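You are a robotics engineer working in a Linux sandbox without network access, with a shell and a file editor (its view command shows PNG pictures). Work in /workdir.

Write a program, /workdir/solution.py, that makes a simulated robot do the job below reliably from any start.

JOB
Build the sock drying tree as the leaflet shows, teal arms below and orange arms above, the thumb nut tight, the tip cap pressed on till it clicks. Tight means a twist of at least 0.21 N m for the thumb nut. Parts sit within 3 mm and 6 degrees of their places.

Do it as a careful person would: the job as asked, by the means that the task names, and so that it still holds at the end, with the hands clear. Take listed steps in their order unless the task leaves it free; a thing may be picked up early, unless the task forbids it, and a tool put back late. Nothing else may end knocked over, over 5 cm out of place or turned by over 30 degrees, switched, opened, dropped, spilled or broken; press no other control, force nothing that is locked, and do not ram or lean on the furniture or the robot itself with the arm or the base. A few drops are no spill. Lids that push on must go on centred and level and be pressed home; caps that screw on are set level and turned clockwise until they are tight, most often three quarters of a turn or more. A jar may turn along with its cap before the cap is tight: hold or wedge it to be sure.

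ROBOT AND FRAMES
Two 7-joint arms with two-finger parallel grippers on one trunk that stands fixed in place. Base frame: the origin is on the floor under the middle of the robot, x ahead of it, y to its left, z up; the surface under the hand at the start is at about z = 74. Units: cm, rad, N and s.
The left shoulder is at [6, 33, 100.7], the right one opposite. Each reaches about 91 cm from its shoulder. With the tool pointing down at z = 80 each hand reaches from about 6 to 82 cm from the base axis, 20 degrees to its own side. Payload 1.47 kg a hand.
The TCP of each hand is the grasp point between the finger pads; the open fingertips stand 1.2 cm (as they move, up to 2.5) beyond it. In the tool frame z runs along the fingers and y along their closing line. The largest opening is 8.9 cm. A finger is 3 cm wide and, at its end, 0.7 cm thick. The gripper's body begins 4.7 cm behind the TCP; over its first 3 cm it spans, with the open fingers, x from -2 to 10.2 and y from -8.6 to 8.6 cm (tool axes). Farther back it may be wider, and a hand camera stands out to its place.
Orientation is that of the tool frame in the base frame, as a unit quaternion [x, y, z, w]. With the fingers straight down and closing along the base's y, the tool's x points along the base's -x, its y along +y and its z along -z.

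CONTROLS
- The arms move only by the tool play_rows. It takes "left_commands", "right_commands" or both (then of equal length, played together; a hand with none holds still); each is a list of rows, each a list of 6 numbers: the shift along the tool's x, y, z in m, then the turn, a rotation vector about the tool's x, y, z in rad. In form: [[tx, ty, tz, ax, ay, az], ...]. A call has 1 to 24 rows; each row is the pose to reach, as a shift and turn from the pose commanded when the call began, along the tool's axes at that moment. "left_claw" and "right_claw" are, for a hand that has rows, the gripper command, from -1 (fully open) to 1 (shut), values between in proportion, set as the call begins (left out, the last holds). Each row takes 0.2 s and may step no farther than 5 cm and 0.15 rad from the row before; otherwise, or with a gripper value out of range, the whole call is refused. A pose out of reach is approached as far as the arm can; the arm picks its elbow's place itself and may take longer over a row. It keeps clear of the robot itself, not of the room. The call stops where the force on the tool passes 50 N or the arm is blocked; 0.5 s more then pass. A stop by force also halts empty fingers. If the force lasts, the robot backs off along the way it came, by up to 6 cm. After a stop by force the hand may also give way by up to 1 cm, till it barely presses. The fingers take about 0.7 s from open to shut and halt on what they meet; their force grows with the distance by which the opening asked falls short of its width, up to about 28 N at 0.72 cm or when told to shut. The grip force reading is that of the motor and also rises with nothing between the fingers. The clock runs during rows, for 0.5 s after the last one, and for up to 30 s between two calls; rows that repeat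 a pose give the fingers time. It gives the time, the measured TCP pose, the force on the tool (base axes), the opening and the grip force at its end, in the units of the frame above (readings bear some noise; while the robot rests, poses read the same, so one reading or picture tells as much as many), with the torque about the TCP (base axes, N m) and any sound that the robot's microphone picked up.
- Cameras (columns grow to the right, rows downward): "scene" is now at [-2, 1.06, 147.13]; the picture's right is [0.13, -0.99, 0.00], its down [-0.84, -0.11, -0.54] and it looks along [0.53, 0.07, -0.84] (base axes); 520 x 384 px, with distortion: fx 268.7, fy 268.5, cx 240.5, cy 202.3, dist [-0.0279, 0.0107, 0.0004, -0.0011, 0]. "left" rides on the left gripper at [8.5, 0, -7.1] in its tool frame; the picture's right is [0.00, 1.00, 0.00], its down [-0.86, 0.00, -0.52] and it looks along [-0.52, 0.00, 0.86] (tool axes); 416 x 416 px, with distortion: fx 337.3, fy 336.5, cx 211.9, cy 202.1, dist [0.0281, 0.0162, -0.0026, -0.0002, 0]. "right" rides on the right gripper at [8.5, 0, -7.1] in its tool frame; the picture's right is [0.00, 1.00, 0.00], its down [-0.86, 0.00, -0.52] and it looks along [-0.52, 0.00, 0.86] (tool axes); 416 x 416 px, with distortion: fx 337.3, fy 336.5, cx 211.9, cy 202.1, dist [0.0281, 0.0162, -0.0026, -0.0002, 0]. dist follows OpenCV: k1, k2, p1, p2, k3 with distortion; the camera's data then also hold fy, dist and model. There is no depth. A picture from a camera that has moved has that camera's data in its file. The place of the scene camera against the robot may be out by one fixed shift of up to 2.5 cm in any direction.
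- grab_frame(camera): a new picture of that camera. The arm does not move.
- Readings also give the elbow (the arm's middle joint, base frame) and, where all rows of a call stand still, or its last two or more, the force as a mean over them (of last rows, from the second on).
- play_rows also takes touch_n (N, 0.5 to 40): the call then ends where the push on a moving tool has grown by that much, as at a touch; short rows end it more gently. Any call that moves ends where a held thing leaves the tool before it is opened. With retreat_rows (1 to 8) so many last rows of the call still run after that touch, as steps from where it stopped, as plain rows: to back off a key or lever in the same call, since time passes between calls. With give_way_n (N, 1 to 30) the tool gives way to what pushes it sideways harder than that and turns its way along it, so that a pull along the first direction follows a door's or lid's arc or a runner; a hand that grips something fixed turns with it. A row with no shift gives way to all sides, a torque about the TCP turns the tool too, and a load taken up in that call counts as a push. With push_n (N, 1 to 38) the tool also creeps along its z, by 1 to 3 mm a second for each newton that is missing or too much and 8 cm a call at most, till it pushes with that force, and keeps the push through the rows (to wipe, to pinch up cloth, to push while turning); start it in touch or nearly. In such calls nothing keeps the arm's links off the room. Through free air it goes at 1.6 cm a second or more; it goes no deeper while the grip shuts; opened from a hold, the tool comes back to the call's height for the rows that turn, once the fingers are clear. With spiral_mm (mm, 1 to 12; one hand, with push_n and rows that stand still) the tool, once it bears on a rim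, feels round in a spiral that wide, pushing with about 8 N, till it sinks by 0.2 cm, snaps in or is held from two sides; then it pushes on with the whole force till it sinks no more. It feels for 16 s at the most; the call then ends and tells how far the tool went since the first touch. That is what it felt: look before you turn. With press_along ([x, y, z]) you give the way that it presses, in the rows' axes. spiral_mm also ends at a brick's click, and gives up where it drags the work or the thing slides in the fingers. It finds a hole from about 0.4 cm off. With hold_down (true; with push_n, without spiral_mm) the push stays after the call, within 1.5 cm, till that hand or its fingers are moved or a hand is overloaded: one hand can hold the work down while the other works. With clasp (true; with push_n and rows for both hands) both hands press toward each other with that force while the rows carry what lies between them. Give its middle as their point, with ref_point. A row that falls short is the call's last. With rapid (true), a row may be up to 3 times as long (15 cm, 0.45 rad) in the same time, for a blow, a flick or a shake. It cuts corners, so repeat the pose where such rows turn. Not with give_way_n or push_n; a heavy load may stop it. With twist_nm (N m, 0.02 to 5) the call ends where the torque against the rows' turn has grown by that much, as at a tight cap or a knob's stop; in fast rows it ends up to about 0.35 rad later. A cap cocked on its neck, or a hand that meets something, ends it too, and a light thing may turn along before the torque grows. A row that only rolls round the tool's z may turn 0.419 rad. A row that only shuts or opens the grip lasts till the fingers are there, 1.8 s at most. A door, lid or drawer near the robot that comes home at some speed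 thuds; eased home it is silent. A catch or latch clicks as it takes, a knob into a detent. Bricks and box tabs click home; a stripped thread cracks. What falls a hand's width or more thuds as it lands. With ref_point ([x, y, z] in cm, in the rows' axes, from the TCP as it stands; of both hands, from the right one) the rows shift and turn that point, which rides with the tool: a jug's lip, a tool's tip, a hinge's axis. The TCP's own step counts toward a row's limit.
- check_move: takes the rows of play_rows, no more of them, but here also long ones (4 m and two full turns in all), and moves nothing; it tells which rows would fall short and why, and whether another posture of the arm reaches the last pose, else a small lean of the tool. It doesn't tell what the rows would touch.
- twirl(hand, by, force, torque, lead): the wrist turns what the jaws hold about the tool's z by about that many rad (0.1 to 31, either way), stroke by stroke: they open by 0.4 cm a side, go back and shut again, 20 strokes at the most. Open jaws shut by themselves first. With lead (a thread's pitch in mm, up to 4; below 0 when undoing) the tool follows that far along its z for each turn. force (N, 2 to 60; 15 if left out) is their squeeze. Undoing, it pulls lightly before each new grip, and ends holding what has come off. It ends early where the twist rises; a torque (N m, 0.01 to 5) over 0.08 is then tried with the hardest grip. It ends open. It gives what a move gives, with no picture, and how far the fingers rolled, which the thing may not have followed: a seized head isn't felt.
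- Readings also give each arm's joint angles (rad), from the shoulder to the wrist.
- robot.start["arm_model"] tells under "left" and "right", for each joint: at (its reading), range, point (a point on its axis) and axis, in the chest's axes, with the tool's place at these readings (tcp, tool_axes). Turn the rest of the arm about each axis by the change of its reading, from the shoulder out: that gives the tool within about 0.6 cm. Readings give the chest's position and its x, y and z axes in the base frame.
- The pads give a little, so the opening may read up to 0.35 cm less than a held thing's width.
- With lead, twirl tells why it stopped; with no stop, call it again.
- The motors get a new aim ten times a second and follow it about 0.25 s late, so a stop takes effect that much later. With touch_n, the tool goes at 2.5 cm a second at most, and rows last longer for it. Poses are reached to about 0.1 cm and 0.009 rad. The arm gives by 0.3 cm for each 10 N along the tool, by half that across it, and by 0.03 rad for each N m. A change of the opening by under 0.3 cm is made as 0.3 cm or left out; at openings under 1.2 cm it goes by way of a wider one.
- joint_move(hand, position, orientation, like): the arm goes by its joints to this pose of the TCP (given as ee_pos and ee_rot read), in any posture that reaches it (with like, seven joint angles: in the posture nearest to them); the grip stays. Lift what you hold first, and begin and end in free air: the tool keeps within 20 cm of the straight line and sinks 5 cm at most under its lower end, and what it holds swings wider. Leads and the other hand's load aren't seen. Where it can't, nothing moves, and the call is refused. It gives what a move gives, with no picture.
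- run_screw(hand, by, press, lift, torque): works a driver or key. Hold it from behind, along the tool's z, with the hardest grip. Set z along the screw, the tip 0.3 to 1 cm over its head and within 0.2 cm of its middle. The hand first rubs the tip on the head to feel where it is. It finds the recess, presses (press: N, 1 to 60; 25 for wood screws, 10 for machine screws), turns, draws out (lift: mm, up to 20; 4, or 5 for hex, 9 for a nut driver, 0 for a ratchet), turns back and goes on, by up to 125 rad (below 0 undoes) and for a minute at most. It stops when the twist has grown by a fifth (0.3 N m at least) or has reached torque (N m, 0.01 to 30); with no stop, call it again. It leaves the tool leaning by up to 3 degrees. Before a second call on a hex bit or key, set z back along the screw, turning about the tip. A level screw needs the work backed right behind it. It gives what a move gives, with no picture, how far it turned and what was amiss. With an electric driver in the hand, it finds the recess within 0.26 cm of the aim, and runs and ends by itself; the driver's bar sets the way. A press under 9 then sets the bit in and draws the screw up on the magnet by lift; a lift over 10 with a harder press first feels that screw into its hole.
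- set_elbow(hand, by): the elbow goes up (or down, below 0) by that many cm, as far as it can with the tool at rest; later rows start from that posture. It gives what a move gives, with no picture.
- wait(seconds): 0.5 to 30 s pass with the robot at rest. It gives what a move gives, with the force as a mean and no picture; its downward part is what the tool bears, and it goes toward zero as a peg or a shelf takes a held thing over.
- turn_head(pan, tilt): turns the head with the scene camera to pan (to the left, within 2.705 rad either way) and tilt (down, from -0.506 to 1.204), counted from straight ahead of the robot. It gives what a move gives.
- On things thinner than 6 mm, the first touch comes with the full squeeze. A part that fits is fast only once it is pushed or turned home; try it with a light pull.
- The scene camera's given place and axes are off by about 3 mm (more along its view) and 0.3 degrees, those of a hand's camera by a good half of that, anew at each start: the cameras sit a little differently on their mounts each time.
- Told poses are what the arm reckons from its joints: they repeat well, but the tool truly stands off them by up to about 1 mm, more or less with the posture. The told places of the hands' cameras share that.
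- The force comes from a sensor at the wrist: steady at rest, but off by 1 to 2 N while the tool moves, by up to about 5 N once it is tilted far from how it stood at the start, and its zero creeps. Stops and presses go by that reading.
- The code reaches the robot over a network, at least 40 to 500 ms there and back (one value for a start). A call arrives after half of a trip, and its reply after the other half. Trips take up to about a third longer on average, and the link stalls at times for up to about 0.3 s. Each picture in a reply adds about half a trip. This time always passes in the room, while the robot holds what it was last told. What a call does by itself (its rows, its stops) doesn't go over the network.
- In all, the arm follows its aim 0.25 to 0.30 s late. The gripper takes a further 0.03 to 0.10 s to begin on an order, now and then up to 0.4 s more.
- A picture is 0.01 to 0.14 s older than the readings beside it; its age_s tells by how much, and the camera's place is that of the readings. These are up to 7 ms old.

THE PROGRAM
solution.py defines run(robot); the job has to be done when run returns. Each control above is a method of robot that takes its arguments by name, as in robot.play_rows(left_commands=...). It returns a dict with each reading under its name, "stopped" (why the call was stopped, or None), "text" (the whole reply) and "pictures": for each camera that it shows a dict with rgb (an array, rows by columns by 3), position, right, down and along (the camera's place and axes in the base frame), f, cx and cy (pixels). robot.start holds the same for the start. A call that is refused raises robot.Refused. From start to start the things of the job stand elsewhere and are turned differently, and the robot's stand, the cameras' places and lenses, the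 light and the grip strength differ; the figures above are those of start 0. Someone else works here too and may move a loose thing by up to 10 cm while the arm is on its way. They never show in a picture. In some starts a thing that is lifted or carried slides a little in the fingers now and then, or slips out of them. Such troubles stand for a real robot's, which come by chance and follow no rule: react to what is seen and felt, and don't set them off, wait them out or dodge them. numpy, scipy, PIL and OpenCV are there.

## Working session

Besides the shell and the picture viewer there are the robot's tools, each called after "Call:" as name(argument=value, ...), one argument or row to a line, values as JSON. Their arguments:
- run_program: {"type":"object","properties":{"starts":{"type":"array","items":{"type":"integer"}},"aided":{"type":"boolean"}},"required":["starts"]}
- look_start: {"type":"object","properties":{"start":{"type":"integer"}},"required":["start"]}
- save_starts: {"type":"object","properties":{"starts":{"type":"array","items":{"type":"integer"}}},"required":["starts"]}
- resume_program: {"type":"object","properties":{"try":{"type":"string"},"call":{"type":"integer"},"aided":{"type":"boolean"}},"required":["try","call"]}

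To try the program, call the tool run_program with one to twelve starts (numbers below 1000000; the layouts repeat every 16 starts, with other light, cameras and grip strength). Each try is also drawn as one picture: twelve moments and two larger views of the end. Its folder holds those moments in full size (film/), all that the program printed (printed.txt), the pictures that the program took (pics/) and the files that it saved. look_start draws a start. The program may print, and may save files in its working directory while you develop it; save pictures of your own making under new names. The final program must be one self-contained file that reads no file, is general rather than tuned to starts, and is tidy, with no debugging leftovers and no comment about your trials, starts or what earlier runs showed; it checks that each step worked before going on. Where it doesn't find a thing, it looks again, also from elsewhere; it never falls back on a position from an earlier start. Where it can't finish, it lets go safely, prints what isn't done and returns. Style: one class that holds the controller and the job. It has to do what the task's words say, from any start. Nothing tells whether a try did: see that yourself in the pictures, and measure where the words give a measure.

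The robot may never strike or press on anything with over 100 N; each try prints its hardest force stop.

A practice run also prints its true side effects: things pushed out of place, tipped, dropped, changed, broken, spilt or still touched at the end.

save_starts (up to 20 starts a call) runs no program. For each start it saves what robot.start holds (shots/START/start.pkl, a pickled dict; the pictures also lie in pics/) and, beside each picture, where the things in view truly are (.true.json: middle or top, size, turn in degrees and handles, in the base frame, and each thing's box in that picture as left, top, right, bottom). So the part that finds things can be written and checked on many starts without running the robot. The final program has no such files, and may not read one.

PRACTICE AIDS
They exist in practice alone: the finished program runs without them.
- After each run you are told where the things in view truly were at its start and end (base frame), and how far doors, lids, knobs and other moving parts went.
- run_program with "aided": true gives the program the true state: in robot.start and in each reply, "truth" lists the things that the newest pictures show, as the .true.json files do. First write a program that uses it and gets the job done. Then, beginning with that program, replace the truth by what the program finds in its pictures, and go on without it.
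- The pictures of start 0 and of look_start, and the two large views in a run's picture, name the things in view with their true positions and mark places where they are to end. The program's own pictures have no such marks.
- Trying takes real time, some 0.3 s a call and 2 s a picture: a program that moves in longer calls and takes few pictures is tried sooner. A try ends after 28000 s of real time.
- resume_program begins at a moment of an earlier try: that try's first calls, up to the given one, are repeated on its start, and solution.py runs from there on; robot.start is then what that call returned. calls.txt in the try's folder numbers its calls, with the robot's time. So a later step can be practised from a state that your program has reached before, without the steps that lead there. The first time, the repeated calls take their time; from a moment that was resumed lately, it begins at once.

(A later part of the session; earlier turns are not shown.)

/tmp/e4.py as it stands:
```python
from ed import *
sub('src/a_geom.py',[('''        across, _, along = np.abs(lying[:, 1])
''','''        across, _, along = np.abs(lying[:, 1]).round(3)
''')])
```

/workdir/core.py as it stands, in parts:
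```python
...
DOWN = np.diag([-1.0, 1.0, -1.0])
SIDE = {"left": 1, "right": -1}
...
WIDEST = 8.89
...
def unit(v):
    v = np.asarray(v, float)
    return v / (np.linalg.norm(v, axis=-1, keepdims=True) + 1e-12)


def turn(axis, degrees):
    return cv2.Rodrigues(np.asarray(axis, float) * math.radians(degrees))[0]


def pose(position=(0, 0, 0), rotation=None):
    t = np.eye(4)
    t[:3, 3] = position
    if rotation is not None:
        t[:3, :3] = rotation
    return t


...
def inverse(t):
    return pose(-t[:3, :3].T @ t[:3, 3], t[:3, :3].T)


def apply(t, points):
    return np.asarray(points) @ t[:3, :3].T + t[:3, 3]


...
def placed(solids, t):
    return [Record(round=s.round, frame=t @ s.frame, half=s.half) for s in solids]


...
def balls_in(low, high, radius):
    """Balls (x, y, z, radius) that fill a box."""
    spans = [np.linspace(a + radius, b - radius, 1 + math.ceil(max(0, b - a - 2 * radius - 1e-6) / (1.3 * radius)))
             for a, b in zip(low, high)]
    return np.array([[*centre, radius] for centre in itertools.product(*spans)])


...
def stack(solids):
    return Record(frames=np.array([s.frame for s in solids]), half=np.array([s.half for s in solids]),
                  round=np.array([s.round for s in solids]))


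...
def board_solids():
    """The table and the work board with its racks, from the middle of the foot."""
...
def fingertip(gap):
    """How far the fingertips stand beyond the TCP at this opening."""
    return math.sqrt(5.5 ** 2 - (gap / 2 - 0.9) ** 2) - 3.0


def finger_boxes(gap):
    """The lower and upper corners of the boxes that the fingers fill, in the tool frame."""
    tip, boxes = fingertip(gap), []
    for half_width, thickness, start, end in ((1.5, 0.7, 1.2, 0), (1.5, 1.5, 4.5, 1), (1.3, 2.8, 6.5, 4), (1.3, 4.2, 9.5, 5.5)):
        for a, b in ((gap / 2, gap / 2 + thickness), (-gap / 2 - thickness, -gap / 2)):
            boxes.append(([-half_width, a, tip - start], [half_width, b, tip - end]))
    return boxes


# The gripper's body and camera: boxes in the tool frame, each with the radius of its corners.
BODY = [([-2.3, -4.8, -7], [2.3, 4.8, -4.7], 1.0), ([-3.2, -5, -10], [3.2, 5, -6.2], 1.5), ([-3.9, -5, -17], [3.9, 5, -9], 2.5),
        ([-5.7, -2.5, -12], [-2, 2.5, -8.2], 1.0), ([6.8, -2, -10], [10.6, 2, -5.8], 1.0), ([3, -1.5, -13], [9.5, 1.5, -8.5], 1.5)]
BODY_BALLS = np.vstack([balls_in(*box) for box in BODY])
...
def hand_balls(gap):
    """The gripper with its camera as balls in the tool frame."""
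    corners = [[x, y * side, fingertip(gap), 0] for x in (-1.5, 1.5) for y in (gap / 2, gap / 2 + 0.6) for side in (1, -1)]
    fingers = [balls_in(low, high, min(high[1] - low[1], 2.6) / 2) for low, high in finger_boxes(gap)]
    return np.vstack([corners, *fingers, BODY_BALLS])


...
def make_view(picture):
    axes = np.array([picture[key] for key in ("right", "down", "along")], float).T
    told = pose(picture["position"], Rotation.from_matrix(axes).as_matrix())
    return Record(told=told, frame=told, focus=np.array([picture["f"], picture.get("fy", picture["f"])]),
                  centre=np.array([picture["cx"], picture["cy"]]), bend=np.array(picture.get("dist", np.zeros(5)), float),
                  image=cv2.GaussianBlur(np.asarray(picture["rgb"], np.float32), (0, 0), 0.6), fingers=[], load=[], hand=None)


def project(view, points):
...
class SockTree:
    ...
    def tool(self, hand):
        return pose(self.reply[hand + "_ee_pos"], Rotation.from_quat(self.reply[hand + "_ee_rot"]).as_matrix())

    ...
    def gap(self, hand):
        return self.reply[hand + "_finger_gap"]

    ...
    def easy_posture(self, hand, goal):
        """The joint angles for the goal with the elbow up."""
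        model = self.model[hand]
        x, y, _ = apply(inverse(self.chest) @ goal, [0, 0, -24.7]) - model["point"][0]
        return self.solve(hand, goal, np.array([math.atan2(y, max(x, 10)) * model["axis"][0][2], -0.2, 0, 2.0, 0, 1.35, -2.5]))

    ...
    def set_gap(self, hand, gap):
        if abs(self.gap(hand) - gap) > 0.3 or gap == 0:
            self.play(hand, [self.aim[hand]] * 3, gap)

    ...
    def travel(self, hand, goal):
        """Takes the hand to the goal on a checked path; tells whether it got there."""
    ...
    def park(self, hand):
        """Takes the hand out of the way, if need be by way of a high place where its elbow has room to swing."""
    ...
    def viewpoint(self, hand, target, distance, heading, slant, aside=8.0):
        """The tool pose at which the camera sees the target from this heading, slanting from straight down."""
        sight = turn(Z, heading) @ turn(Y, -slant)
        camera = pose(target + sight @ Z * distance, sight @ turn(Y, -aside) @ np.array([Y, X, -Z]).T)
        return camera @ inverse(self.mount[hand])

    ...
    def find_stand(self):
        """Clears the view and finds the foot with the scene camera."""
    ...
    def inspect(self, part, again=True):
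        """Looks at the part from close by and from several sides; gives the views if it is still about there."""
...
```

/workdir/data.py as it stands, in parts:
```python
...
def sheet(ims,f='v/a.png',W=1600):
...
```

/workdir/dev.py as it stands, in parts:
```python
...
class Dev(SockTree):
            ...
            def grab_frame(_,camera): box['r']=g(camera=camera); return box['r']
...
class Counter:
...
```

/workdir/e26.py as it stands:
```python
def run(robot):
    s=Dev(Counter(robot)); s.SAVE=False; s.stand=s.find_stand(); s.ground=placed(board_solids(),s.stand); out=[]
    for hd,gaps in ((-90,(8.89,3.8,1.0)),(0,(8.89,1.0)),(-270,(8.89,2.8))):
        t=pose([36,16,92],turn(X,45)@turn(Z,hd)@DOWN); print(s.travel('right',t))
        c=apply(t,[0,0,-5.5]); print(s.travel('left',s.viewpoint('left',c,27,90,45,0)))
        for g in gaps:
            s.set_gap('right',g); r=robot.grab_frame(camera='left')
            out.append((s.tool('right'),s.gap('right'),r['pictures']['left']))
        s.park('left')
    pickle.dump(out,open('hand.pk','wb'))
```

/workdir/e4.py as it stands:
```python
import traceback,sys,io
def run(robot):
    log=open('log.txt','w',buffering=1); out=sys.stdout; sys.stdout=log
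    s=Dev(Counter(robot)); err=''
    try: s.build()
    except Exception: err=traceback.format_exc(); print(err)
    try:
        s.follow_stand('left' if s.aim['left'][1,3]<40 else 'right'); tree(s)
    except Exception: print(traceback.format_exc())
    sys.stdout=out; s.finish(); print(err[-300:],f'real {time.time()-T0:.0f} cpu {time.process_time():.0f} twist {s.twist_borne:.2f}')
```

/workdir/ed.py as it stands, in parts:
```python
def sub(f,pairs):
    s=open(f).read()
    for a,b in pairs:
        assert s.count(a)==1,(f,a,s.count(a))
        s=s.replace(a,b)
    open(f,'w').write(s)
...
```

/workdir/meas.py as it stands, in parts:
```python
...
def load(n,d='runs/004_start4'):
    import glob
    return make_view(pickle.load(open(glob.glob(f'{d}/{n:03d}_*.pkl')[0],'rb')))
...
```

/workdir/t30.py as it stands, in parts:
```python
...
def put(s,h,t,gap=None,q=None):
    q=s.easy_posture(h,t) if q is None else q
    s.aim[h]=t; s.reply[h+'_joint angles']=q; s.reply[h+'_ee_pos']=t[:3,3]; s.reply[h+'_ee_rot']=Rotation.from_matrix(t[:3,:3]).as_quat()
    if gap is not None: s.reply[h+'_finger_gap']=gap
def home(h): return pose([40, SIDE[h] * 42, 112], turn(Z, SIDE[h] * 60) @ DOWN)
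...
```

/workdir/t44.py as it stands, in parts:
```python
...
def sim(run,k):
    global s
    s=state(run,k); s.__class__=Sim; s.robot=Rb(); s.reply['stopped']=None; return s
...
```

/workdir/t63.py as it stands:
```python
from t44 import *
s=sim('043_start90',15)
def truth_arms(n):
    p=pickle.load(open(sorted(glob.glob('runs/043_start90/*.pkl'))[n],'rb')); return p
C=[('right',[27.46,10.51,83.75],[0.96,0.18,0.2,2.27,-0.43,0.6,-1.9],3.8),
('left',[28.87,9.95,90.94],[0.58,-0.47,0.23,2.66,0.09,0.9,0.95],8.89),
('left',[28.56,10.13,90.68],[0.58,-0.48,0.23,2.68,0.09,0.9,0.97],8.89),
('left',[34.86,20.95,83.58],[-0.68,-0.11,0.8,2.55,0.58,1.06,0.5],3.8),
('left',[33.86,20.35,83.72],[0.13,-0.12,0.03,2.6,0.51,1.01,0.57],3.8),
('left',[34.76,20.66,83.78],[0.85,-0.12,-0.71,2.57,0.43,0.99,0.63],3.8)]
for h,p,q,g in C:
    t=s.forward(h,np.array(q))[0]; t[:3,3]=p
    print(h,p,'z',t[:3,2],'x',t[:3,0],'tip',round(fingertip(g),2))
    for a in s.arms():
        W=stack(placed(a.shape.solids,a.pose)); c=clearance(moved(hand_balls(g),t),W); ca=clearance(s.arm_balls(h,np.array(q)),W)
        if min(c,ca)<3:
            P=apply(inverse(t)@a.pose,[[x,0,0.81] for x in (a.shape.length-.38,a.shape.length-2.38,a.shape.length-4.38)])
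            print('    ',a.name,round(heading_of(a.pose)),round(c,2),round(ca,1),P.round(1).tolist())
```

```bash
cd /workdir; cat src/d_setup.py; sed -n 335,345p src/c_motion.py; cat t47.py; cat t53.py; cat t61.py; ls runs | tail -30
```

```text
    def view_of(self, hand, target, distance, heading, slant, strict=False, flaw=lambda eye: 0):
        """A picture of the target from about this heading or its opposite or, unless strict, from any other; or None.

        The camera's places with the least flaw are tried first.
        """
        swings = [0, 25, -25, 180, 155, -155, 50, -50, 130, -130] + ([] if strict else [90, -90])
        tools = [self.viewpoint(hand, target, distance * nearer, heading + swing, slant) for swing in swings for nearer in (1, 0.85, 1.25)]
        for tool in sorted(tools, key=lambda tool: flaw((tool @ self.mount[hand])[:3, 3])):
            if self.travel(hand, tool):
                return self.look(hand)
        return None

    def find_stand(self):
        """Clears the view and finds the foot with the scene camera."""
        for hand in SIDE:
            self.shift(hand, Z * max(1, 110 - self.aim[hand][2, 3]))
        for hand in SIDE:
            self.park(hand)
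        for pan, tilt in ((0, 1.0), (0.3, 0.9), (-0.3, 0.9)):
            self.reply = self.robot.turn_head(pan=pan, tilt=tilt)
            foot = find_foot(self.look("scene"))
            if foot is not None:
                return pose(foot)
        raise RuntimeError("the foot of the tree was not found")

    def calibrate(self, hand):
        """Looks at the stand from all round, and so measures both it and the camera's place on the hand."""
        views, top = [], self.stand[:3, 3] + Z * (POLE_TOP - 1.5)
        for heading, slant, distance in ((0, 20, 24), (40, 45, 22), (90, 20, 17), (130, 5, 20), (180, 12, 17), (270, 20, 17)):
            if self.travel(hand, self.viewpoint(hand, top, distance, SIDE[hand] * heading, slant, 0)):
                views.append(self.look(hand))
        if len(views) < 3:
            raise RuntimeError(f"the {hand} hand could not look at the stand")
        foot = find_foot(views[0])
        guess = fit(views, STAND, self.stand if foot is None else pose(foot), [1, 1, 0.1, 0.1, 0.1, 0.1], (24, 16, 10, 6)).pose
        result = fit(views, STAND, guess, [0.3, 0.3, 0.05, 0.1, 0.1, 0.1], (8, 6, 4, 3, 2, 1.5, 1.5), mount_spread=(0.2, 0.23))
        if result.match < 0.6:
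            raise RuntimeError("the stand does not look as it should")
        self.mount_error[hand], self.stand = result.mount, pose(result.pose[:3, 3])
        for view in views:
            view.frame = view.told @ result.mount
        self.white[hand] = tray_white(views, self.stand)
        for view in views:
            sort_colours(view, self.white[hand])
        return views

    def scan(self, hand, spots):
        """Pictures from well above of these spots on the hand's side of the board."""
        self.park(OTHER[hand])
        self.set_gap(hand, WIDEST)
        views = [self.view_of(hand, apply(self.board, [x, y * SIDE[hand], 0]), 37, heading * SIDE[hand], slant)
                 for x, y, heading, slant in spots]
        return [view for view in views if view is not None]

    def survey(self):
        """Finds the stand, the leaflet and all parts."""
        self.stand = self.find_stand()
        self.ground = placed(board_solids(), self.stand)
        self.room += placed(WALLS, self.stand)
        self.leaflet = placed([block([0, -40, 0], [10, 40, 32])], self.stand @ pose([17, 0, -1.2], turn(Y, 30)))
        views = []
        for hand in SIDE:
            self.park(OTHER[hand])
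            views += self.calibrate(hand)
            self.board = self.stand
            self.ground = placed(board_solids(), self.board)
            views += self.scan(hand, OUTER_SPOTS)
        self.leaflet = placed(LEAFLET.solids, find_leaflet(views, self.board[:3, 3], placed(STAND.solids, self.stand)))
        self.locate_lost(views)

    def look_again(self):
        """Looks over the whole table, each time from other places, for the parts that are lost."""
        views = []
        for hand in SIDE:
            views += self.scan(hand, np.array(INNER_SPOTS + OUTER_SPOTS) + self.random.uniform(-1, 1, 4) * [2, 2, 20, 6])
        if not self.track_stand(views):
            self.follow_stand("right")
        self.review(views)
        self.locate_lost(views)

    def loose(self):
        return [part for part in self.parts if not part.fitted and not any(part is other for other in self.held.values())]

    def missing(self):
        """Tells whether a part has gone from its place since the table was last looked over."""
        return any(part.pose is None and part.seen for part in self.loose())

    def review(self, views):
        """Gives up the place of each loose part that the views should show there but don't."""
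        for part in self.loose():
            if part.pose is not None:
                images = [evidence(view, part.shape.colour, self.screens(part) + self.ground[2:]) for view in views]
                filled, seen, _ = coverage(views, images, part.shape, part.pose)
                if seen > 2 and filled < 0.4:
                    self.note("review", name=part.name, filled=filled, seen=seen)
                    part.pose = None

    def locate_lost(self, views):
        """Searches for each part that has no place: on the table, then up in the tree."""
        order = ["hub", "arm", "disc", "cap", "nut", "spacer"]
        levels = [part.pose[2, 3] + 0.8 for part in self.fitted() if part.shape.kind == "hub"]
        for part in sorted(self.loose(), key=lambda part: order.index(part.shape.kind)):
            if part.pose is None:
                self.locate(part, views, self.board[:2, 3], (26, 55))
            for level in levels + [self.stand[2, 3] + LEVELS[len(self.fitted())]] * (part.seat is not None):
                if part.pose is None:
                    self.locate(part, views, self.stand[:2, 3], 16, level)
            part.seen = part.pose is not None

    def locate(self, part, views, middle, reach, floor=TABLE_TOP):
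        """Searches the views for the part, around a place on the table; gives the fit, or None."""
        low, high = np.subtract(middle, reach), np.add(middle, reach)
        found = search(views, part.shape, low, high, floor, self.screens(part), stack(self.ground + self.things(part)))
        part.pose = None if found is None else settled(part.shape, found.pose)
        return found

    def fit_stand(self, views, guess, spread, reaches=(6, 4, 3, 2, 1.5)):
        screens = [solid for part in self.fitted() for solid in placed(part.shape.solids, guess @ inverse(self.stand) @ part.pose)]
        return fit(views, STAND, guess, spread, reaches, screens)

    def move_stand(self, t):
        """Takes the stand, with all that is on it, to be at this place and heading on the board."""
        t = pose([*t[:2, 3], self.stand[2, 3]], turn(Z, heading_of(t)))
        for part in self.fitted():
            part.pose = t @ inverse(self.stand) @ part.pose
        self.stand = t

    def track_stand(self, views):
        """Follows a slight shift of the foot; tells whether the views agree with its place."""
        result = self.fit_stand(views, self.stand, [0.15, 0.15, 0.03, 0.01, 0.01, 0.01], (9, 6, 4, 3, 2, 1.5))
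        self.note("stand", match=result.match, count=result.count, shift=result.pose[:3, 3] - self.stand[:3, 3])
        if result.count > 40 and result.match > 0.6:
            self.move_stand(result.pose)
        return result.count <= 40 or result.match > 0.6

    def follow_stand(self, hand):
        """Measures the stand anew after it has been moved. The views are aimed beside it, past what the hand may hold."""
        headings = SIDE[hand] * np.array([20, 120])
        views = [self.view_of(hand, self.stand[:3, 3] + turn(Z, a) @ [0, 6, 14], 34, a, 30) for a in headings]
        views = [view for view in views if view is not None]
        places = [self.stand[:3, 3], *(foot for foot in map(find_foot, views) if foot is not None)]
        rough = [self.fit_stand(views, pose(place, self.stand[:3, :3]), [1, 1, 0.05, 0.05, 0.05, 0.1], (24, 16, 10, 6, 3)) for place in places if views]
        results = [self.fit_stand(views, start.pose @ spin(Z, a), [0.2, 0.2, 0.03, 0.02, 0.02, 3]) for start in rough for a in range(-36, 37, 12)]
        best = max(results, key=lambda result: result.match - 0.003 * apart(result.pose, self.stand)[1], default=None)
        self.note("follow", match=best and best.match, step=step_between(self.stand, best.pose if best else self.stand))
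        if best is not None and best.match > 0.55:
            turned = apart(best.pose, self.stand)[1] > 6
            self.move_stand(best.pose if turned else pose(best.pose[:3, 3], self.stand[:3, :3]))
    def viewpoint(self, hand, target, distance, heading, slant, aside=8.0):
        """The tool pose at which the camera sees the target from this heading, slanting from straight down."""
        sight = turn(Z, heading) @ turn(Y, -slant)
        camera = pose(target + sight @ Z * distance, sight @ turn(Y, -aside) @ np.array([Y, X, -Z]).T)
        return camera @ inverse(self.mount[hand])
# offline: plans for every stage of stored runs, compare availability and time
from t44 import *
import t44
for run in sys.argv[1:]:
  for k in (1,2,5,6,7,9,12,13,14,15):
    s=sim(run,k)
    for h in SIDE: put(s,h,home(h),WIDEST)
    c=[p for p in s.loose() if p.name==STEPS[k] and p.pose is not None]
    if not c: continue
    part=c[0]; t=time.time(); pl=s.plan(part,s.seats(part))
    if pl is None: print(run,k,part.name,'NO PLAN'); continue
    part.pose=part.pose@pl.flip; h=pl.hand; s.reply[h+'_finger_gap']=pl.gap
    a=s.travel(h,part.pose@pl.grasp.tool@pose(-Z*5)); s.line(h,part.pose@pl.grasp.tool); s.reply[h+'_finger_gap']=pl.grasp.width
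    L=s.headroom(h,part); s.take(part,pl); s.shift(h,Z*L)
    b=s.travel(h,pose(Z*2)@s.entry(part,pl.seat)@pl.grasp.tool); s.shift(h,-Z*2); d=s.lowest(s.aim[h],hand_balls(s.gap(h)+.5),s.world(h),s.descent(part,pl.seat))
    print(run,k,part.name,h,round(pl.cost,1),a,b,round(d,1),round(s.arm_depth(h,d),1),round(time.time()-t))
# coverage of dropped-part positions: python3 t53.py RUN stage n [seed]
from t44 import *
run,k,n=sys.argv[1],int(sys.argv[2]),int(sys.argv[3]); rng=np.random.default_rng(int(sys.argv[4]) if len(sys.argv)>4 else 0)
s=sim(run,k)
for h in SIDE: put(s,h,home(h),WIDEST)
part=[p for p in s.loose() if p.name==STEPS[k]][0]; sh=part.shape; part.misses=[]
for p in s.loose(): p.pose=None
def drop():
    W=stack(s.ground+s.things(part))
    while True:
        r=20*math.sqrt(rng.uniform()); a=rng.uniform(0,360); roll=rng.choice({'cap':(0,90,90,90),'spacer':(90,),'arm':(90,-90)}.get(sh.kind,(0,)))
        t=pose(s.stand[:3,3]+turn(Z,a)@X*r,turn(Z,rng.uniform(0,360))@turn(X,roll))@inverse(sh.solids[0].frame)
        b=moved(sh.balls,t); t=pose(Z*(s.stand[2,3]+(TRAY_FLOOR if r<8 else 0)-(b[:,2]-b[:,3]).min()))@t
        if clearance(moved(sh.balls,t),W)>-0.02 and -15<t[0,3]-s.stand[0,3]<13: return t,r,a,roll
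if __name__=='__main__':
  bad=0
  for i in range(n):
    part.pose,r,a,roll=drop(); t=time.time()
    pl=s.plan(part,s.rests(part,s.middle(part)),rough=True)
    if pl is None: bad+=1; print(f'r {r:.1f} a {a:.0f} roll {roll} axis {(math.degrees(math.atan2(part.pose[1,2],part.pose[0,2]))-a)%180:.0f} t {time.time()-t:.0f}',flush=True)
  print(STEPS[k],bad,'of',n)
# can teal arms be nipped under the orange ones?
from t44 import *
for run in sys.argv[1:]:
    s=sim(run,15); out=[]
    for arm in s.arms()[:4]:
        for h in SIDE: put(s,h,home(h),WIDEST)
        pl=s.plan(arm,[s.seat_of(arm,0)])
        if pl is None: out.append(None); continue
        s.reply[pl.hand+'_finger_gap']=pl.gap+.6
        out.append((pl.hand,round(float(pl.cost),1),round(float(pl.grasp.pinch[0,3]),1),s.travel(pl.hand,arm.pose@pl.grasp.tool@pose(-Z*5))))
    print(run,out)
039_start38
040_start17
040_start19
040_start22
041_start67
041_start80
041_start81
041_start82
041_start84
041_start85
041_start86
041_start87
041_start89
041_start90
041_start91
041_start92
042_start87
043_start81
043_start84
043_start85
043_start86
043_start87
043_start90
043_start93
043_start94
043_start95
043_start97
043_start98
043_start99
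044_start84
```

```bash
cd /workdir; cat > t64.py <<'E'
from t44 import *
s=sim('043_start90',1); rng=np.random.default_rng(1)
for p in s.parts: p.pose=None
found={}
for name,d in (('-x',-X),('+x',X),('y',Y)):
  for i in range(3000):
    for h in SIDE: put(s,h,home(h),WIDEST)
    t=pose(rng.uniform([32,-15,95],[50,10,125]),turn(X,rng.uniform(0,90))@turn(Z,rng.uniform(0,360))@DOWN)
    sg=rng.choice([1,-1]) if name=='y' else 1
    w=t[:3,:3]@d*sg
    if w[2]<-0.1 or w[1]<0: continue
    c=apply(t,[2*(name=='y'),0,-5.5]); v=s.viewpoint('left',c,30,math.degrees(math.atan2(w[1],w[0]))+180,math.degrees(math.acos(w[2])),0)
    eye=(v@s.mount['left'])[:3,3]; assert unit(eye-c)@w>0.99
    if s.easy_posture('right',t) is None or s.easy_posture('left',v) is None: continue
    if s.travel('right',t) and s.travel('left',v):
        print(name,i,t[:3,3],v[:3,3]); found[name]=(t.round(5).tolist(),v.round(5).tolist()); break
open('e26.py','w').write('''P=%r
def run(robot):
    s=Dev(Counter(robot)); s.SAVE=False; s.stand=s.find_stand(); s.ground=placed(board_solids(),s.stand); out=[]
    for name,(t,v) in P.items():
        t,v=np.array(t),np.array(v)
        print(s.travel('right',t),s.travel('left',v))
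        for g in (8.89,3.8,1.0):
            s.set_gap('right',g); r=robot.grab_frame(camera='left')
            out.append((s.tool('right'),s.gap('right'),r['pictures']['left']))
        s.park('left'); s.park('right')
    pickle.dump(out,open('hand.pk','wb'))
'''%found)
E
python3 mk.py e4.py >/dev/null; timeout 500 python3 t64.py; python3 mk.py e26.py
```

```text
-x 3 [ 40.16 -11.65 107.09] [ 38.71   4.06 121.91]
  joint_move [ 0.77 -0.25  0.03  1.64 -0.38  1.39 -1.91]
+x 0 [ 45.51  -7.99 109.56] [ 27.32 -13.38 117.92]
y 0 [ 45.05  -1.47 103.31] [ 46.57  15.31 117.05]
```

Call:
run_program(
  starts=[84],
  aided=true,
)

```text
start 84: the program ran to its end; ended at 148 s after 69 calls; force stops 0; side effects: none; picture: runs/045_start84/film.png
truly, at the start (base frame, cm): long spacer middle [66.2, -7.1, 77.7], turned -31.0 degrees; teal hub middle [47.1, 37.5, 75.9], turned -82.0 degrees; teal clip arm middle [37.3, 23.3, 77.5], turned 90.0 degrees; teal clip arm middle [41.8, 23.3, 77.5], turned 90.0 degrees; teal clip arm middle [46.3, 23.3, 77.5], turned 90.0 degrees; teal clip arm middle [50.8, 23.3, 77.5], turned 90.0 degrees; lock disc middle [59.3, 22.7, 76.3], turned -90.0 degrees; short spacer middle [66.9, 0.4, 76.5], turned -127.0 degrees; orange hub middle [55.8, -36.2, 76.0], turned -149.0 degrees; orange clip arm middle [37.3, -25.3, 77.5], turned -90.0 degrees; orange clip arm middle [41.8, -25.3, 77.5], turned -90.0 degrees; orange clip arm middle [46.3, -25.3, 77.5], turned -90.0 degrees; orange clip arm middle [50.8, -25.3, 77.5], turned -90.0 degrees; lock disc middle [59.3, -26.3, 76.3], turned -90.0 degrees; thumb nut middle [35.2, -3.5, 75.9], turned -6.0 degrees; yellow tip cap middle [35.0, 5.0, 76.2], turned 171.0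 degrees
truly, at the end (base frame, cm): long spacer middle [66.2, -7.1, 77.7], turned -31.0 degrees; teal hub middle [47.1, 37.5, 75.9], turned -82.0 degrees; teal clip arm middle [37.3, 23.3, 77.5], turned 90.0 degrees; teal clip arm middle [41.8, 23.3, 77.5], turned 90.0 degrees; teal clip arm middle [46.3, 23.3, 77.5], turned 90.0 degrees; teal clip arm middle [50.8, 23.3, 77.5], turned 90.0 degrees; lock disc middle [59.3, 22.7, 76.3], turned -90.0 degrees; short spacer middle [66.9, 0.4, 76.5], turned -127.0 degrees; orange hub middle [55.8, -36.2, 76.0], turned -149.0 degrees; orange clip arm middle [37.3, -25.3, 77.5], turned -90.0 degrees; orange clip arm middle [41.8, -25.3, 77.5], turned -90.0 degrees; orange clip arm middle [46.3, -25.3, 77.5], turned -90.0 degrees; orange clip arm middle [50.8, -25.3, 77.5], turned -90.0 degrees; lock disc middle [59.3, -26.3, 76.3], turned -90.0 degrees; thumb nut middle [35.2, -3.5, 75.9], turned -6.0 degrees; yellow tip cap middle [35.0, 5.0, 76.2], turned 171.0 degrees
True True
True True
True True
```

```bash
cd /workdir; cat > t65.py <<'E'
from data import *
import sys
out=pickle.load(open('runs/045_start84/hand.pk','rb')); ims=[]
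print([n for n in dir() if 'proj' in n or 'pixel' in n])
import inspect; print(inspect.getsource(project))
for k,(t,g,p) in enumerate(out):
    v=make_view(p); v.frame=v.told
    S=26; us=np.arange(-10,10,1/S); zs=np.arange(-16,4,1/S)
    if k>=6: us=us+2
    U,W=np.meshgrid(us,zs)
    P=np.stack([0*U,U,W],-1) if k<6 else np.stack([U,0*U,W],-1)
    px=project(v,apply(t,P.reshape(-1,3)))
    px=px[0] if isinstance(px,tuple) else px
    px=px.reshape(*U.shape,-1).astype(np.float32)
    im=cv2.remap((255*(p['rgb'][...,::-1]/255)**0.55).astype(np.uint8),px[...,0],px[...,1],cv2.INTER_CUBIC)
    for u in range(int(us[0]),int(us[-1])+1,2):
        for z in range(-16,4,2): cv2.circle(im,(int((u-us[0])*S),int((z+16)*S)),1,(0,0,255) if u else (0,255,0),-1)
    for z in range(-14,4,2): cv2.putText(im,str(z),(2,int((z+16)*S)),0,.4,(0,255,255))
    cv2.putText(im,f'{g} eye {apply(inverse(t),v.frame[:3,3]).round(1)}',(30,14),0,.45,(0,255,255))
    if len(sys.argv)>1:
        for b in hand_balls(g):
            e=apply(inverse(t),v.frame[:3,3]); ax=0 if k<6 else 1; f=e[ax]/(e[ax]-b[ax]); c=e+(b[:3]-e)*f
            cv2.circle(im,(int((c[1-ax]-us[0])*S),int((c[2]+16)*S)),int(b[3]*S*f),(255,128,0),1)
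    ims.append(im)
sheet(ims)
E
python3 t65.py
```

```text
['project']
def project(view, points):
    q = apply(inverse(view.frame), points)
    depth = np.maximum(q[..., 2], 0.5)
    x, y = q[..., 0] / depth, q[..., 1] / depth
    k1, k2, p1, p2, k3 = view.bend
    r2 = np.minimum(x * x + y * y, 2.0)
    gain = 1 + r2 * (k1 + r2 * (k2 + r2 * k3))
    bent = [x * gain + 2 * p1 * x * y + p2 * (r2 + 2 * x * x), y * gain + 2 * p2 * x * y + p1 * (r2 + 2 * y * y)]
    return np.stack(bent, -1) * view.focus + view.centre
```

View /workdir/v/a.png

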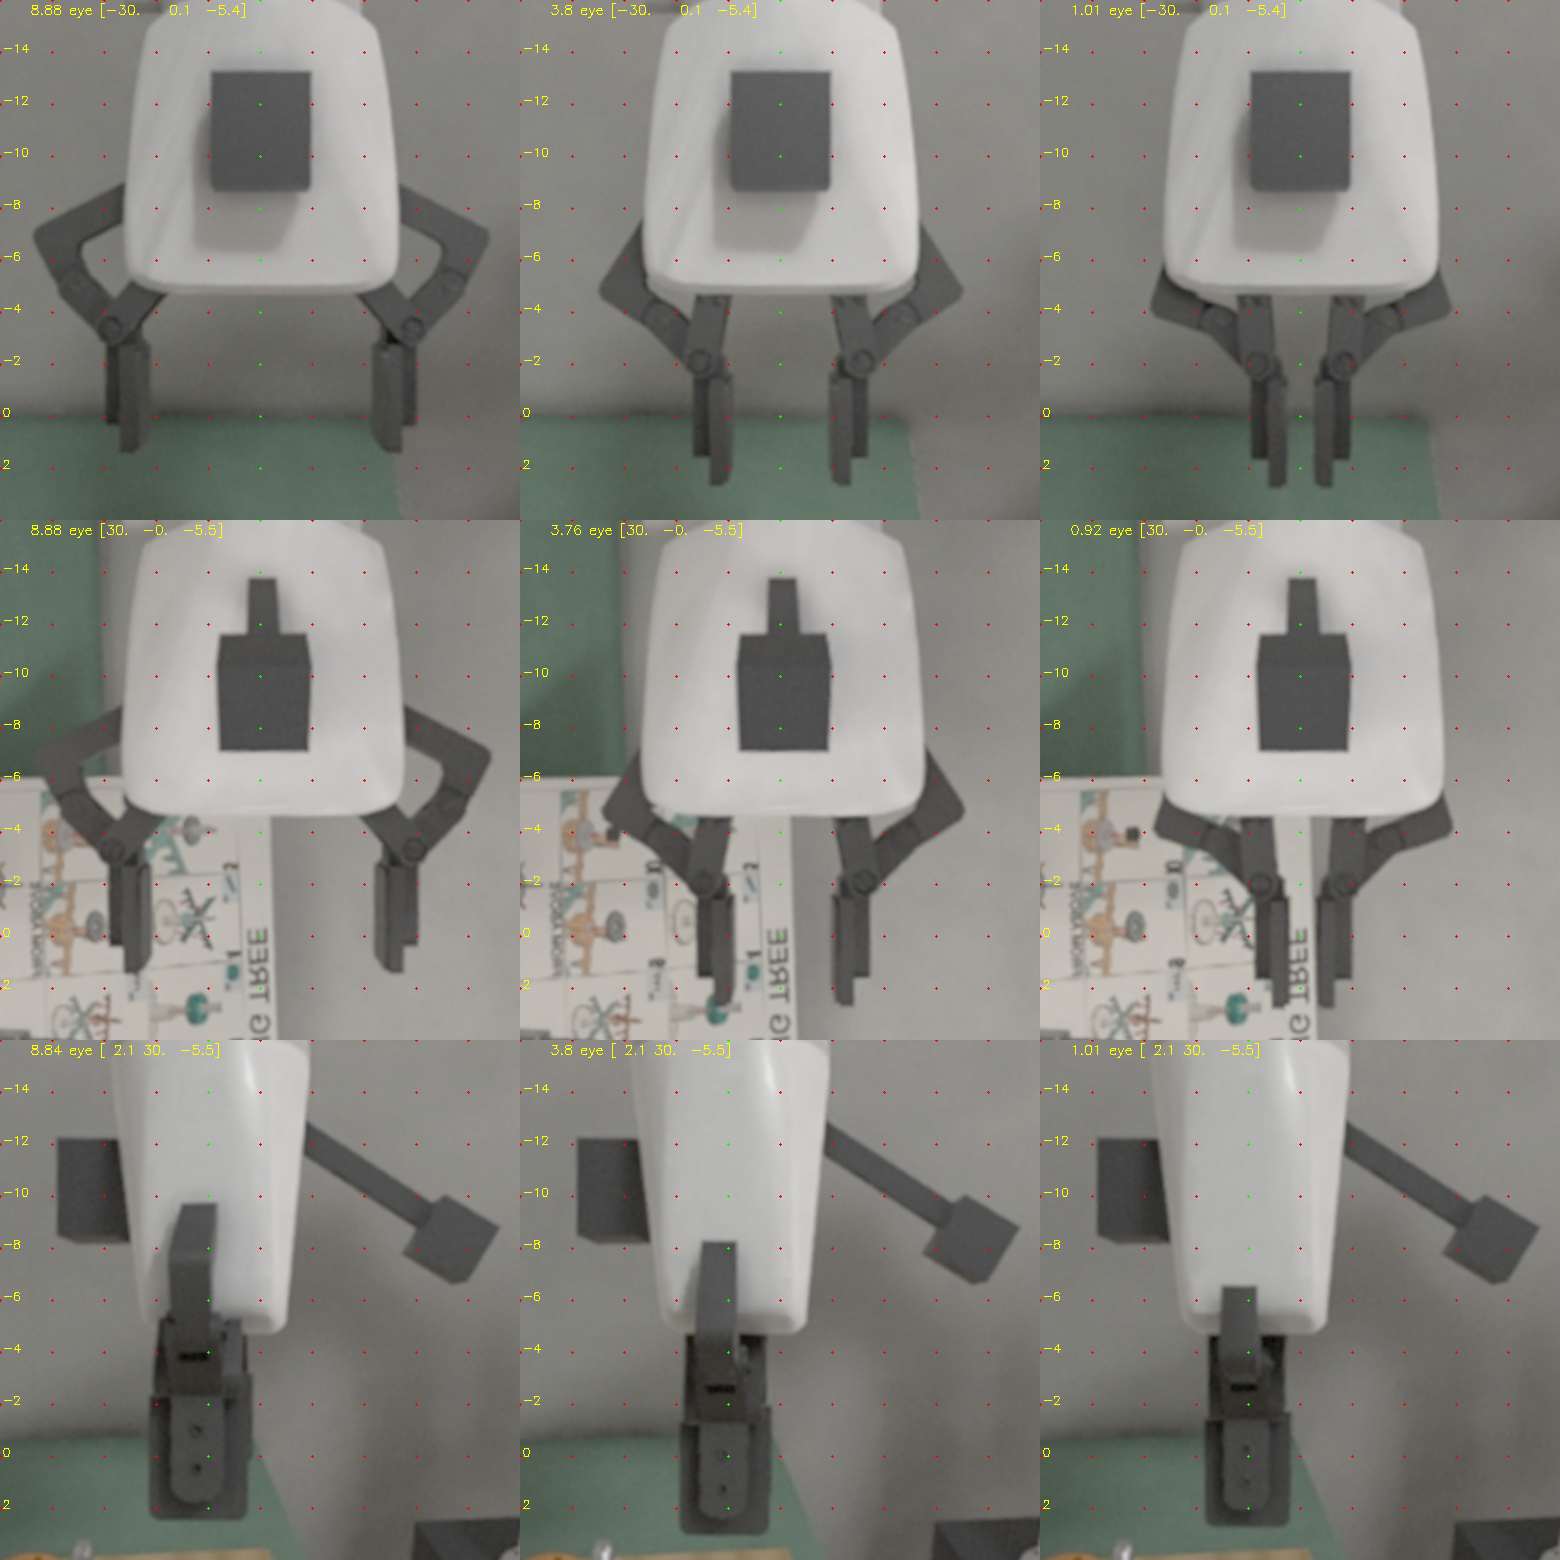

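```bash
cd /workdir; cat ed.py; cat > /tmp/p.py <<'E'
from ed import *
sub('src/a_geom.py',[
('''def finger_boxes(gap):
    """The lower and upper corners of the boxes that the fingers fill, in the tool frame."""
    tip, boxes = fingertip(gap), []
    for half_width, thickness, start, end in ((1.5, 0.7, 1.2, 0), (1.5, 1.5, 4.5, 1), (1.3, 2.8, 6.5, 4), (1.3, 4.2, 9.5, 5.5)):
        for a, b in ((gap / 2, gap / 2 + thickness), (-gap / 2 - thickness, -gap / 2)):
            boxes.append(([-half_width, a, tip - start], [half_width, b, tip - end]))
    return boxes
''','''def knuckle(gap):
    """The bend in the outer link of a finger at this opening, in the tool frame."""
    return [0, 3.5, -9.1] + 0.9 * turn(X, -23) @ [0, gap / 2 - 0.9, fingertip(gap) + 3.0]


def finger_boxes(gap):
    """The lower and upper corners of the boxes that the fingers fill, in the tool frame."""
    tip, pad, (_, y, z) = fingertip(gap), gap / 2, knuckle(gap)
    steps = (1.5, pad + 0.7, tip - 1.2, tip), (1.5, pad + 1.5, tip - 4.5, tip - 1), (1.4, pad + 2.8, tip - 6.5, tip - 4), (0.9, y + 0.7, -9, z + 0.7)
    return [([-half, a, start], [half, b, end]) for half, out, start, end in steps for a, b in ((pad, out), (-out, -pad))]
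'''),
('''BODY = [([-2.3, -4.8, -7], [2.3, 4.8, -4.7], 1.0), ([-3.2, -5, -10], [3.2, 5, -6.2], 1.5), ([-3.9, -5, -17], [3.9, 5, -9], 2.5),
        ([-5.7, -2.5, -12], [-2, 2.5, -8.2], 1.0), ([6.8, -2, -10], [10.6, 2, -5.8], 1.0), ([3, -1.5, -13], [9.5, 1.5, -8.5], 1.5)]''',
'''BODY = [([-2.2, -5, -7.5], [3.1, 5, -4.65], 1.0), ([-3.0, -5.1, -11], [3.6, 5.1, -6], 1.5), ([-3.9, -5.1, -17], [4.0, 5.1, -9], 2.5),
        ([-5.7, -2, -12.2], [-2, 2, -7.8], 1.0), ([6.9, -1.6, -10.1], [11, 1.6, -6.2], 1.0), ([3, -1.5, -13], [9.5, 1.5, -8.5], 1.5)]'''),
('''    fingers = [balls_in(low, high, min(high[1] - low[1], 2.6) / 2) for low, high in finger_boxes(gap)]
    return np.vstack([corners, *fingers, BODY_BALLS])''',
'''    fingers = [balls_in(low, high, np.subtract(high, low).min() / 2) for low, high in finger_boxes(gap)]
    link = np.linspace([*knuckle(gap), 0.8], [0, gap / 2 + 1.5, fingertip(gap) - 5, 0.9], 5)
    return np.vstack([corners, *fingers, link, link * [1, -1, 1, 1], BODY_BALLS])'''),
('(1.3 * radius)))','min(1.3 * radius, 2)))'),
])
E
PYTHONPATH=. python3 /tmp/p.py; python3 mk.py e4.py; python3 t65.py 1 >/dev/null; python3 -c "
from core import *
print(len(BODY_BALLS),[len(hand_balls(g)) for g in (0,1,4,8.89)])"
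```

```text
def sub(f,pairs):
    s=open(f).read()
    for a,b in pairs:
        assert s.count(a)==1,(f,a,s.count(a))
        s=s.replace(a,b)
    open(f,'w').write(s)
def method(f,name,new):
    """replace a whole method (or append after another with name '+after')"""
    import re
    s=open(f).read(); add=name.startswith('+'); name=name.lstrip('+')
    m=re.search(r'^    def '+name+r'\(.*?(?=^    def |^    # ---|\Z)',s,re.S|re.M); assert m,name
    new=new.strip('\n')+'\n'; last=m.end()==len(s)
    body=(m.group(0).rstrip('\n')+'\n\n' if add else '')+(new if new.strip() else '')
    if body and not last: body+='\n'
    open(f,'w').write(s[:m.start()]+body+s[m.end():])
196 [338, 320, 320, 304]
```

View /workdir/v/a.png

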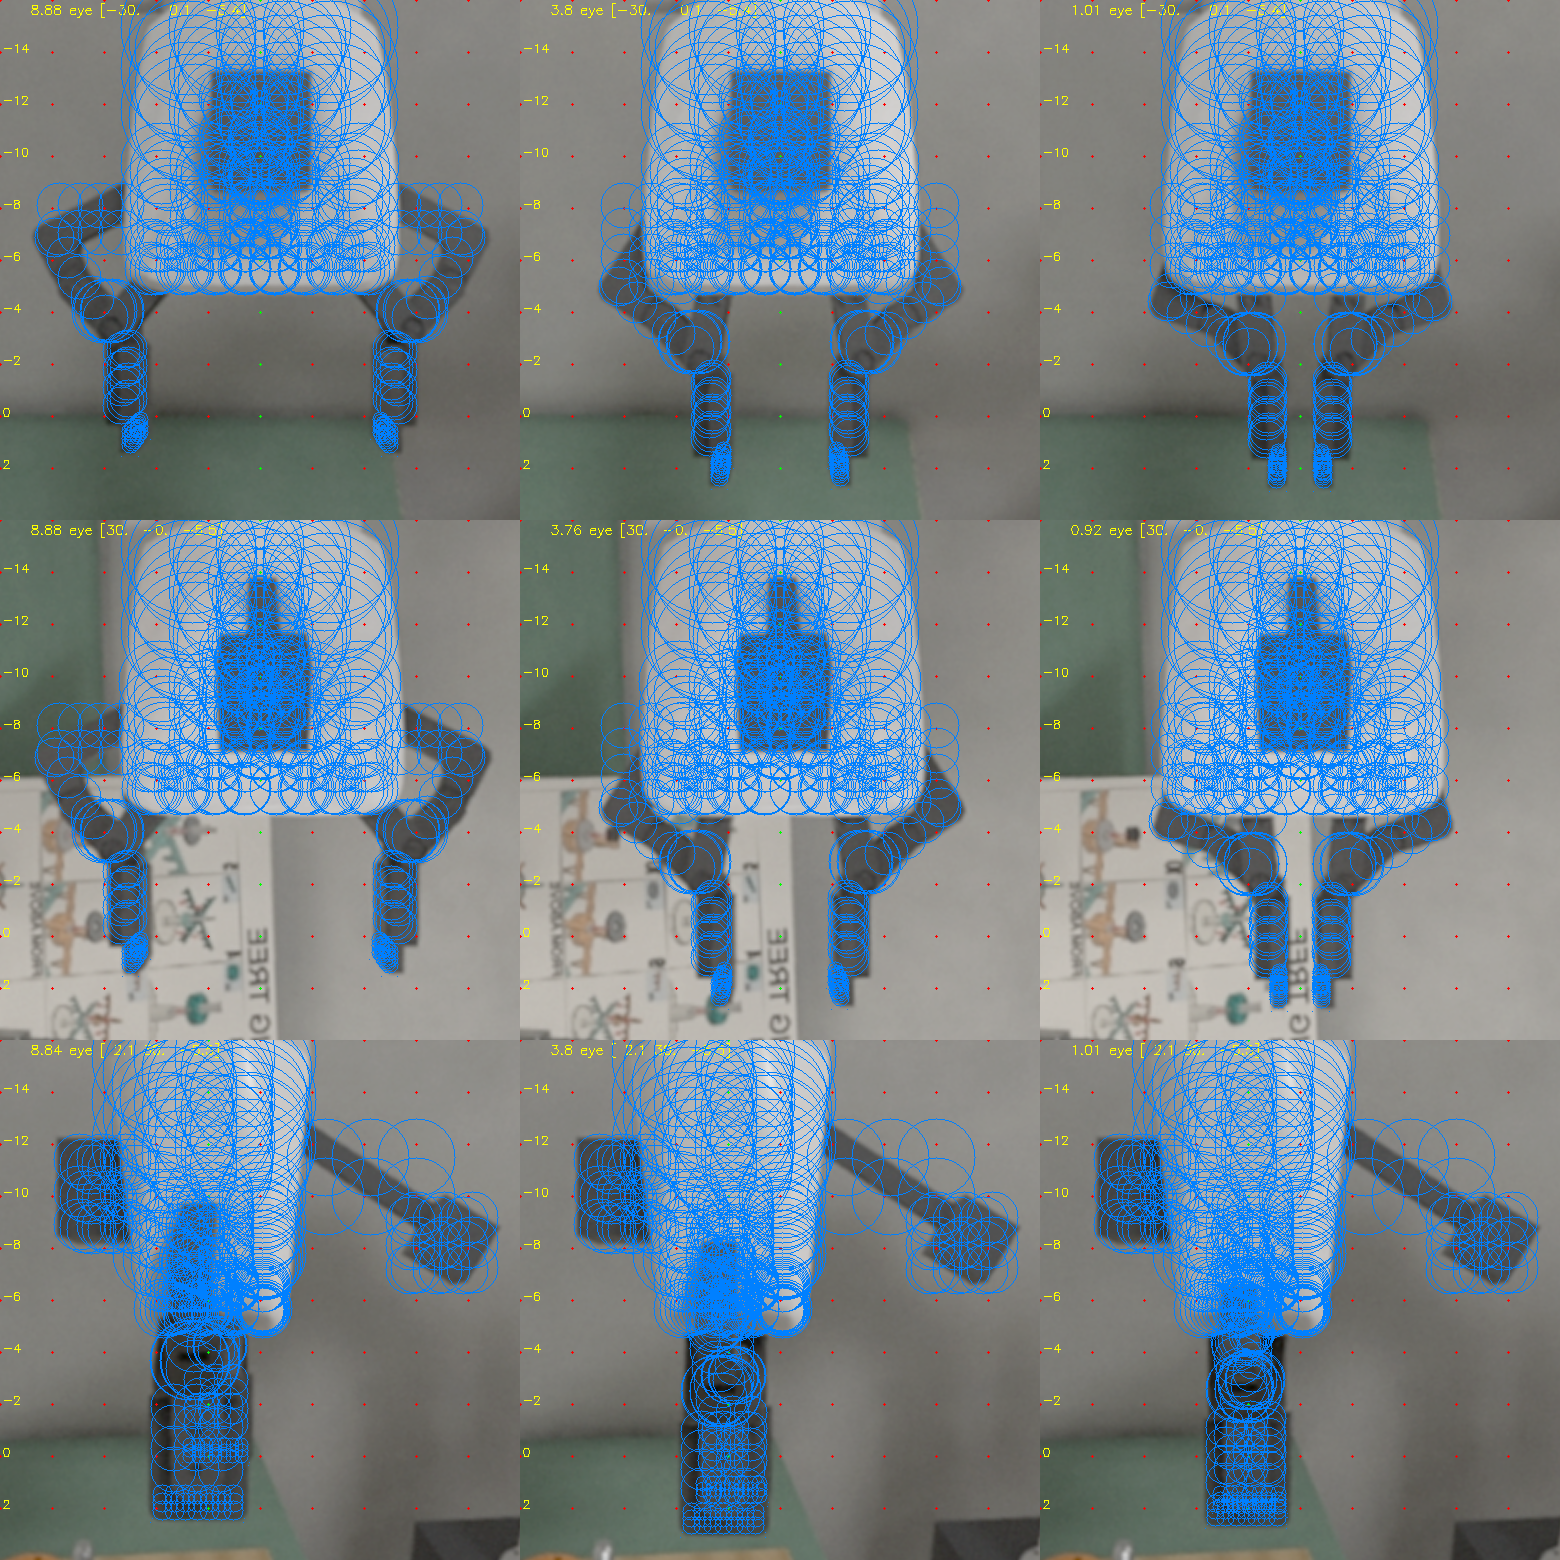

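```bash
cd /workdir; cat > /tmp/p.py <<'E'
from ed import *
sub('src/a_geom.py',[
('([-2.2, -5, -7.5], [3.1, 5, -4.65], 1.0), ([-3.0, -5.1, -11], [3.6, 5.1, -6], 1.5)','([-2.1, -5, -6.65], [3.1, 5, -4.65], 1.0), ([-2.8, -5.1, -10.6], [3.5, 5.1, -5.7], 1.5)'),
])
E
PYTHONPATH=. python3 /tmp/p.py; python3 mk.py e4.py; python3 t63.py; (timeout 550 python3 t47.py 043_start90 043_start81 043_start97 > o1.txt &  timeout 550 python3 t47.py 043_start86 043_start87 043_start94 > o2.txt; wait); cat o1.txt o2.txt | grep -v joint_move
```

```text
right [27.46, 10.51, 83.75] z [ 0.24  0.04 -0.97] x [-0.94 -0.25 -0.24] tip 2.41
     teal arm 180 0.5 5.0 [[3.1, -6.8, -4.6], [1.2, -7.3, -4.2], [-0.7, -7.8, -3.9]]
     orange arm 137 0.6 3.4 [[-6.8, -0.8, -11.0], [-7.8, -2.5, -10.8], [-8.9, -4.2, -10.6]]
left [28.87, 9.95, 90.94] z [ 0.05 -0.01 -1.  ] x [0.98 0.22 0.05] tip 1.21
     teal arm 180 2.35 5.0 [[-5.3, 6.0, 3.2], [-3.3, 6.4, 3.2], [-1.4, 6.8, 3.1]]
     orange arm 137 0.02 5.0 [[3.0, -0.3, -5.0], [4.1, 1.3, -5.0], [5.2, 3.0, -5.0]]
left [28.56, 10.13, 90.68] z [ 0.05  0.   -1.  ] x [0.97 0.24 0.05] tip 1.21
     teal arm 180 2.23 5.0 [[-5.1, 6.1, 2.9], [-3.2, 6.6, 2.9], [-1.2, 7.1, 2.8]]
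     orange arm 137 -0.05 5.0 [[3.2, -0.1, -5.2], [4.3, 1.6, -5.2], [5.4, 3.3, -5.2]]
left [34.86, 20.95, 83.58] z [-0.32 -0.38 -0.87] x [ 0.63  0.61 -0.49] tip 2.41
     teal arm 90 0.46 5.0 [[-0.9, 6.1, -3.6], [-2.2, 7.5, -3.0], [-3.5, 8.9, -2.4]]
left [33.86, 20.35, 83.72] z [-0.32 -0.36 -0.88] x [ 0.64  0.6  -0.48] tip 2.41
     teal arm 90 -0.16 5.0 [[0.3, 6.3, -4.1], [-1.0, 7.8, -3.5], [-2.2, 9.2, -2.9]]
left [34.76, 20.66, 83.78] z [-0.32 -0.38 -0.87] x [ 0.63  0.6  -0.49] tip 2.41
     teal arm 90 0.2 5.0 [[-0.5, 5.9, -3.6], [-1.8, 7.4, -3.0], [-3.1, 8.8, -2.4]]
043_start90 1 teal hub left 4.0 True True 8.1 8.1 2
043_start90 2 teal arm right 3.2 True True 2.0 2.0 4
043_start90 5 teal arm left 1.7 True True 2.0 2.0 1
043_start90 6 lock disc right 0.9 True True 6.9 6.9 1
043_start90 7 short spacer right 3.8 True True 11.5 11.5 1
short
043_start90 9 orange arm left 4.5 False True 2.0 2.0 11
short
043_start90 12 orange arm left 4.5 False True 2.0 2.0 10
043_start90 13 lock disc left 1.5 True True 4.0 4.0 8
short
043_start90 14 thumb nut left 4.3 False True 2.7 2.7 28
043_start90 15 tip cap right 5.4 True True 1.7 1.7 8
043_start81 1 teal hub left 1.0 True True 6.9 6.9 0
043_start81 2 teal arm right 3.2 True True 2.0 2.0 5
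043_start81 5 teal arm left 2.1 True True 2.0 2.0 1
043_start81 6 lock disc right 0.9 True True 6.9 6.9 1
043_start81 7 short spacer right 0.6 True True 10.5 10.5 1
043_start81 9 orange arm right 1.2 True True 2.0 2.0 0
043_start81 12 orange arm right 1.2 True True 2.0 2.0 0
043_start81 13 lock disc right 1.3 True True 4.0 4.0 4
043_start81 14 thumb nut right 1.4 True True 2.7 2.7 2
043_start81 15 tip cap right 5.3 True True 1.7 1.7 3
043_start97 1 teal hub left 1.1 True True 7.5 7.5 0
043_start97 2 teal arm right 3.3 True True 2.0 2.0 7
043_start97 5 teal arm left 2.1 True True 2.0 2.0 1
043_start97 6 lock disc right 0.9 True True 6.9 6.9 1
043_start97 7 short spacer right 0.6 True True 10.5 10.5 1
043_start97 9 orange arm right 1.2 True True 2.0 2.0 0
043_start97 12 orange arm right 1.2 True True 2.0 2.0 0
043_start97 13 lock disc right 1.3 True True 4.0 4.0 4
043_start97 14 thumb nut right 3.2 True True 2.7 2.7 6
043_start97 15 tip cap right 4.8 True True 1.7 1.7 4
043_start86 1 teal hub left 0.9 True True 7.5 7.5 0
043_start86 2 teal arm NO PLAN
043_start86 5 teal arm NO PLAN
043_start86 6 lock disc right 0.8 True True 6.9 6.9 1
043_start86 7 short spacer left 3.5 True True 11.5 11.5 2
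043_start86 9 orange arm right 2.8 True True 2.0 2.0 1
043_start86 12 orange arm left 2.9 True True 2.0 2.0 2
043_start86 13 lock disc right 1.5 True True 4.0 4.0 3
043_start86 14 thumb nut right 2.8 True True 2.7 2.7 3
043_start86 15 tip cap right 8.2 True True 1.7 1.7 3
043_start87 1 teal hub left 0.7 True True 7.2 7.2 0
043_start87 2 teal arm left 2.5 True True 2.0 2.0 2
043_start87 5 teal arm NO PLAN
043_start87 6 lock disc right 1.6 True True 7.2 7.2 11
043_start87 7 short spacer right 1.0 True True 10.5 10.5 14
043_start87 9 orange arm right 1.9 True True 2.0 2.0 0
043_start87 12 orange arm right 1.3 True True 2.0 2.0 0
043_start87 13 lock disc left 1.1 True True 4.0 4.0 7
043_start87 14 thumb nut right 5.9 True True 2.7 2.7 8
043_start87 15 tip cap right 2.6 True True 1.7 1.7 16
043_start94 1 teal hub left 1.0 True True 7.5 7.5 0
043_start94 2 teal arm right 3.4 True True 2.0 2.0 8
043_start94 5 teal arm left 1.9 True True 2.0 2.0 1
043_start94 6 lock disc right 1.7 True True 7.2 7.2 7
043_start94 7 short spacer right 0.9 True True 10.5 10.5 19
043_start94 9 orange arm right 1.7 True True 2.0 2.0 0
043_start94 12 orange arm right 1.2 True True 2.0 2.0 1
043_start94 13 lock disc right 1.3 True True 4.0 4.0 3
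043_start94 14 thumb nut right 2.9 True True 2.7 2.7 3
043_start94 15 tip cap right 3.4 True True 1.7 1.7 3
```

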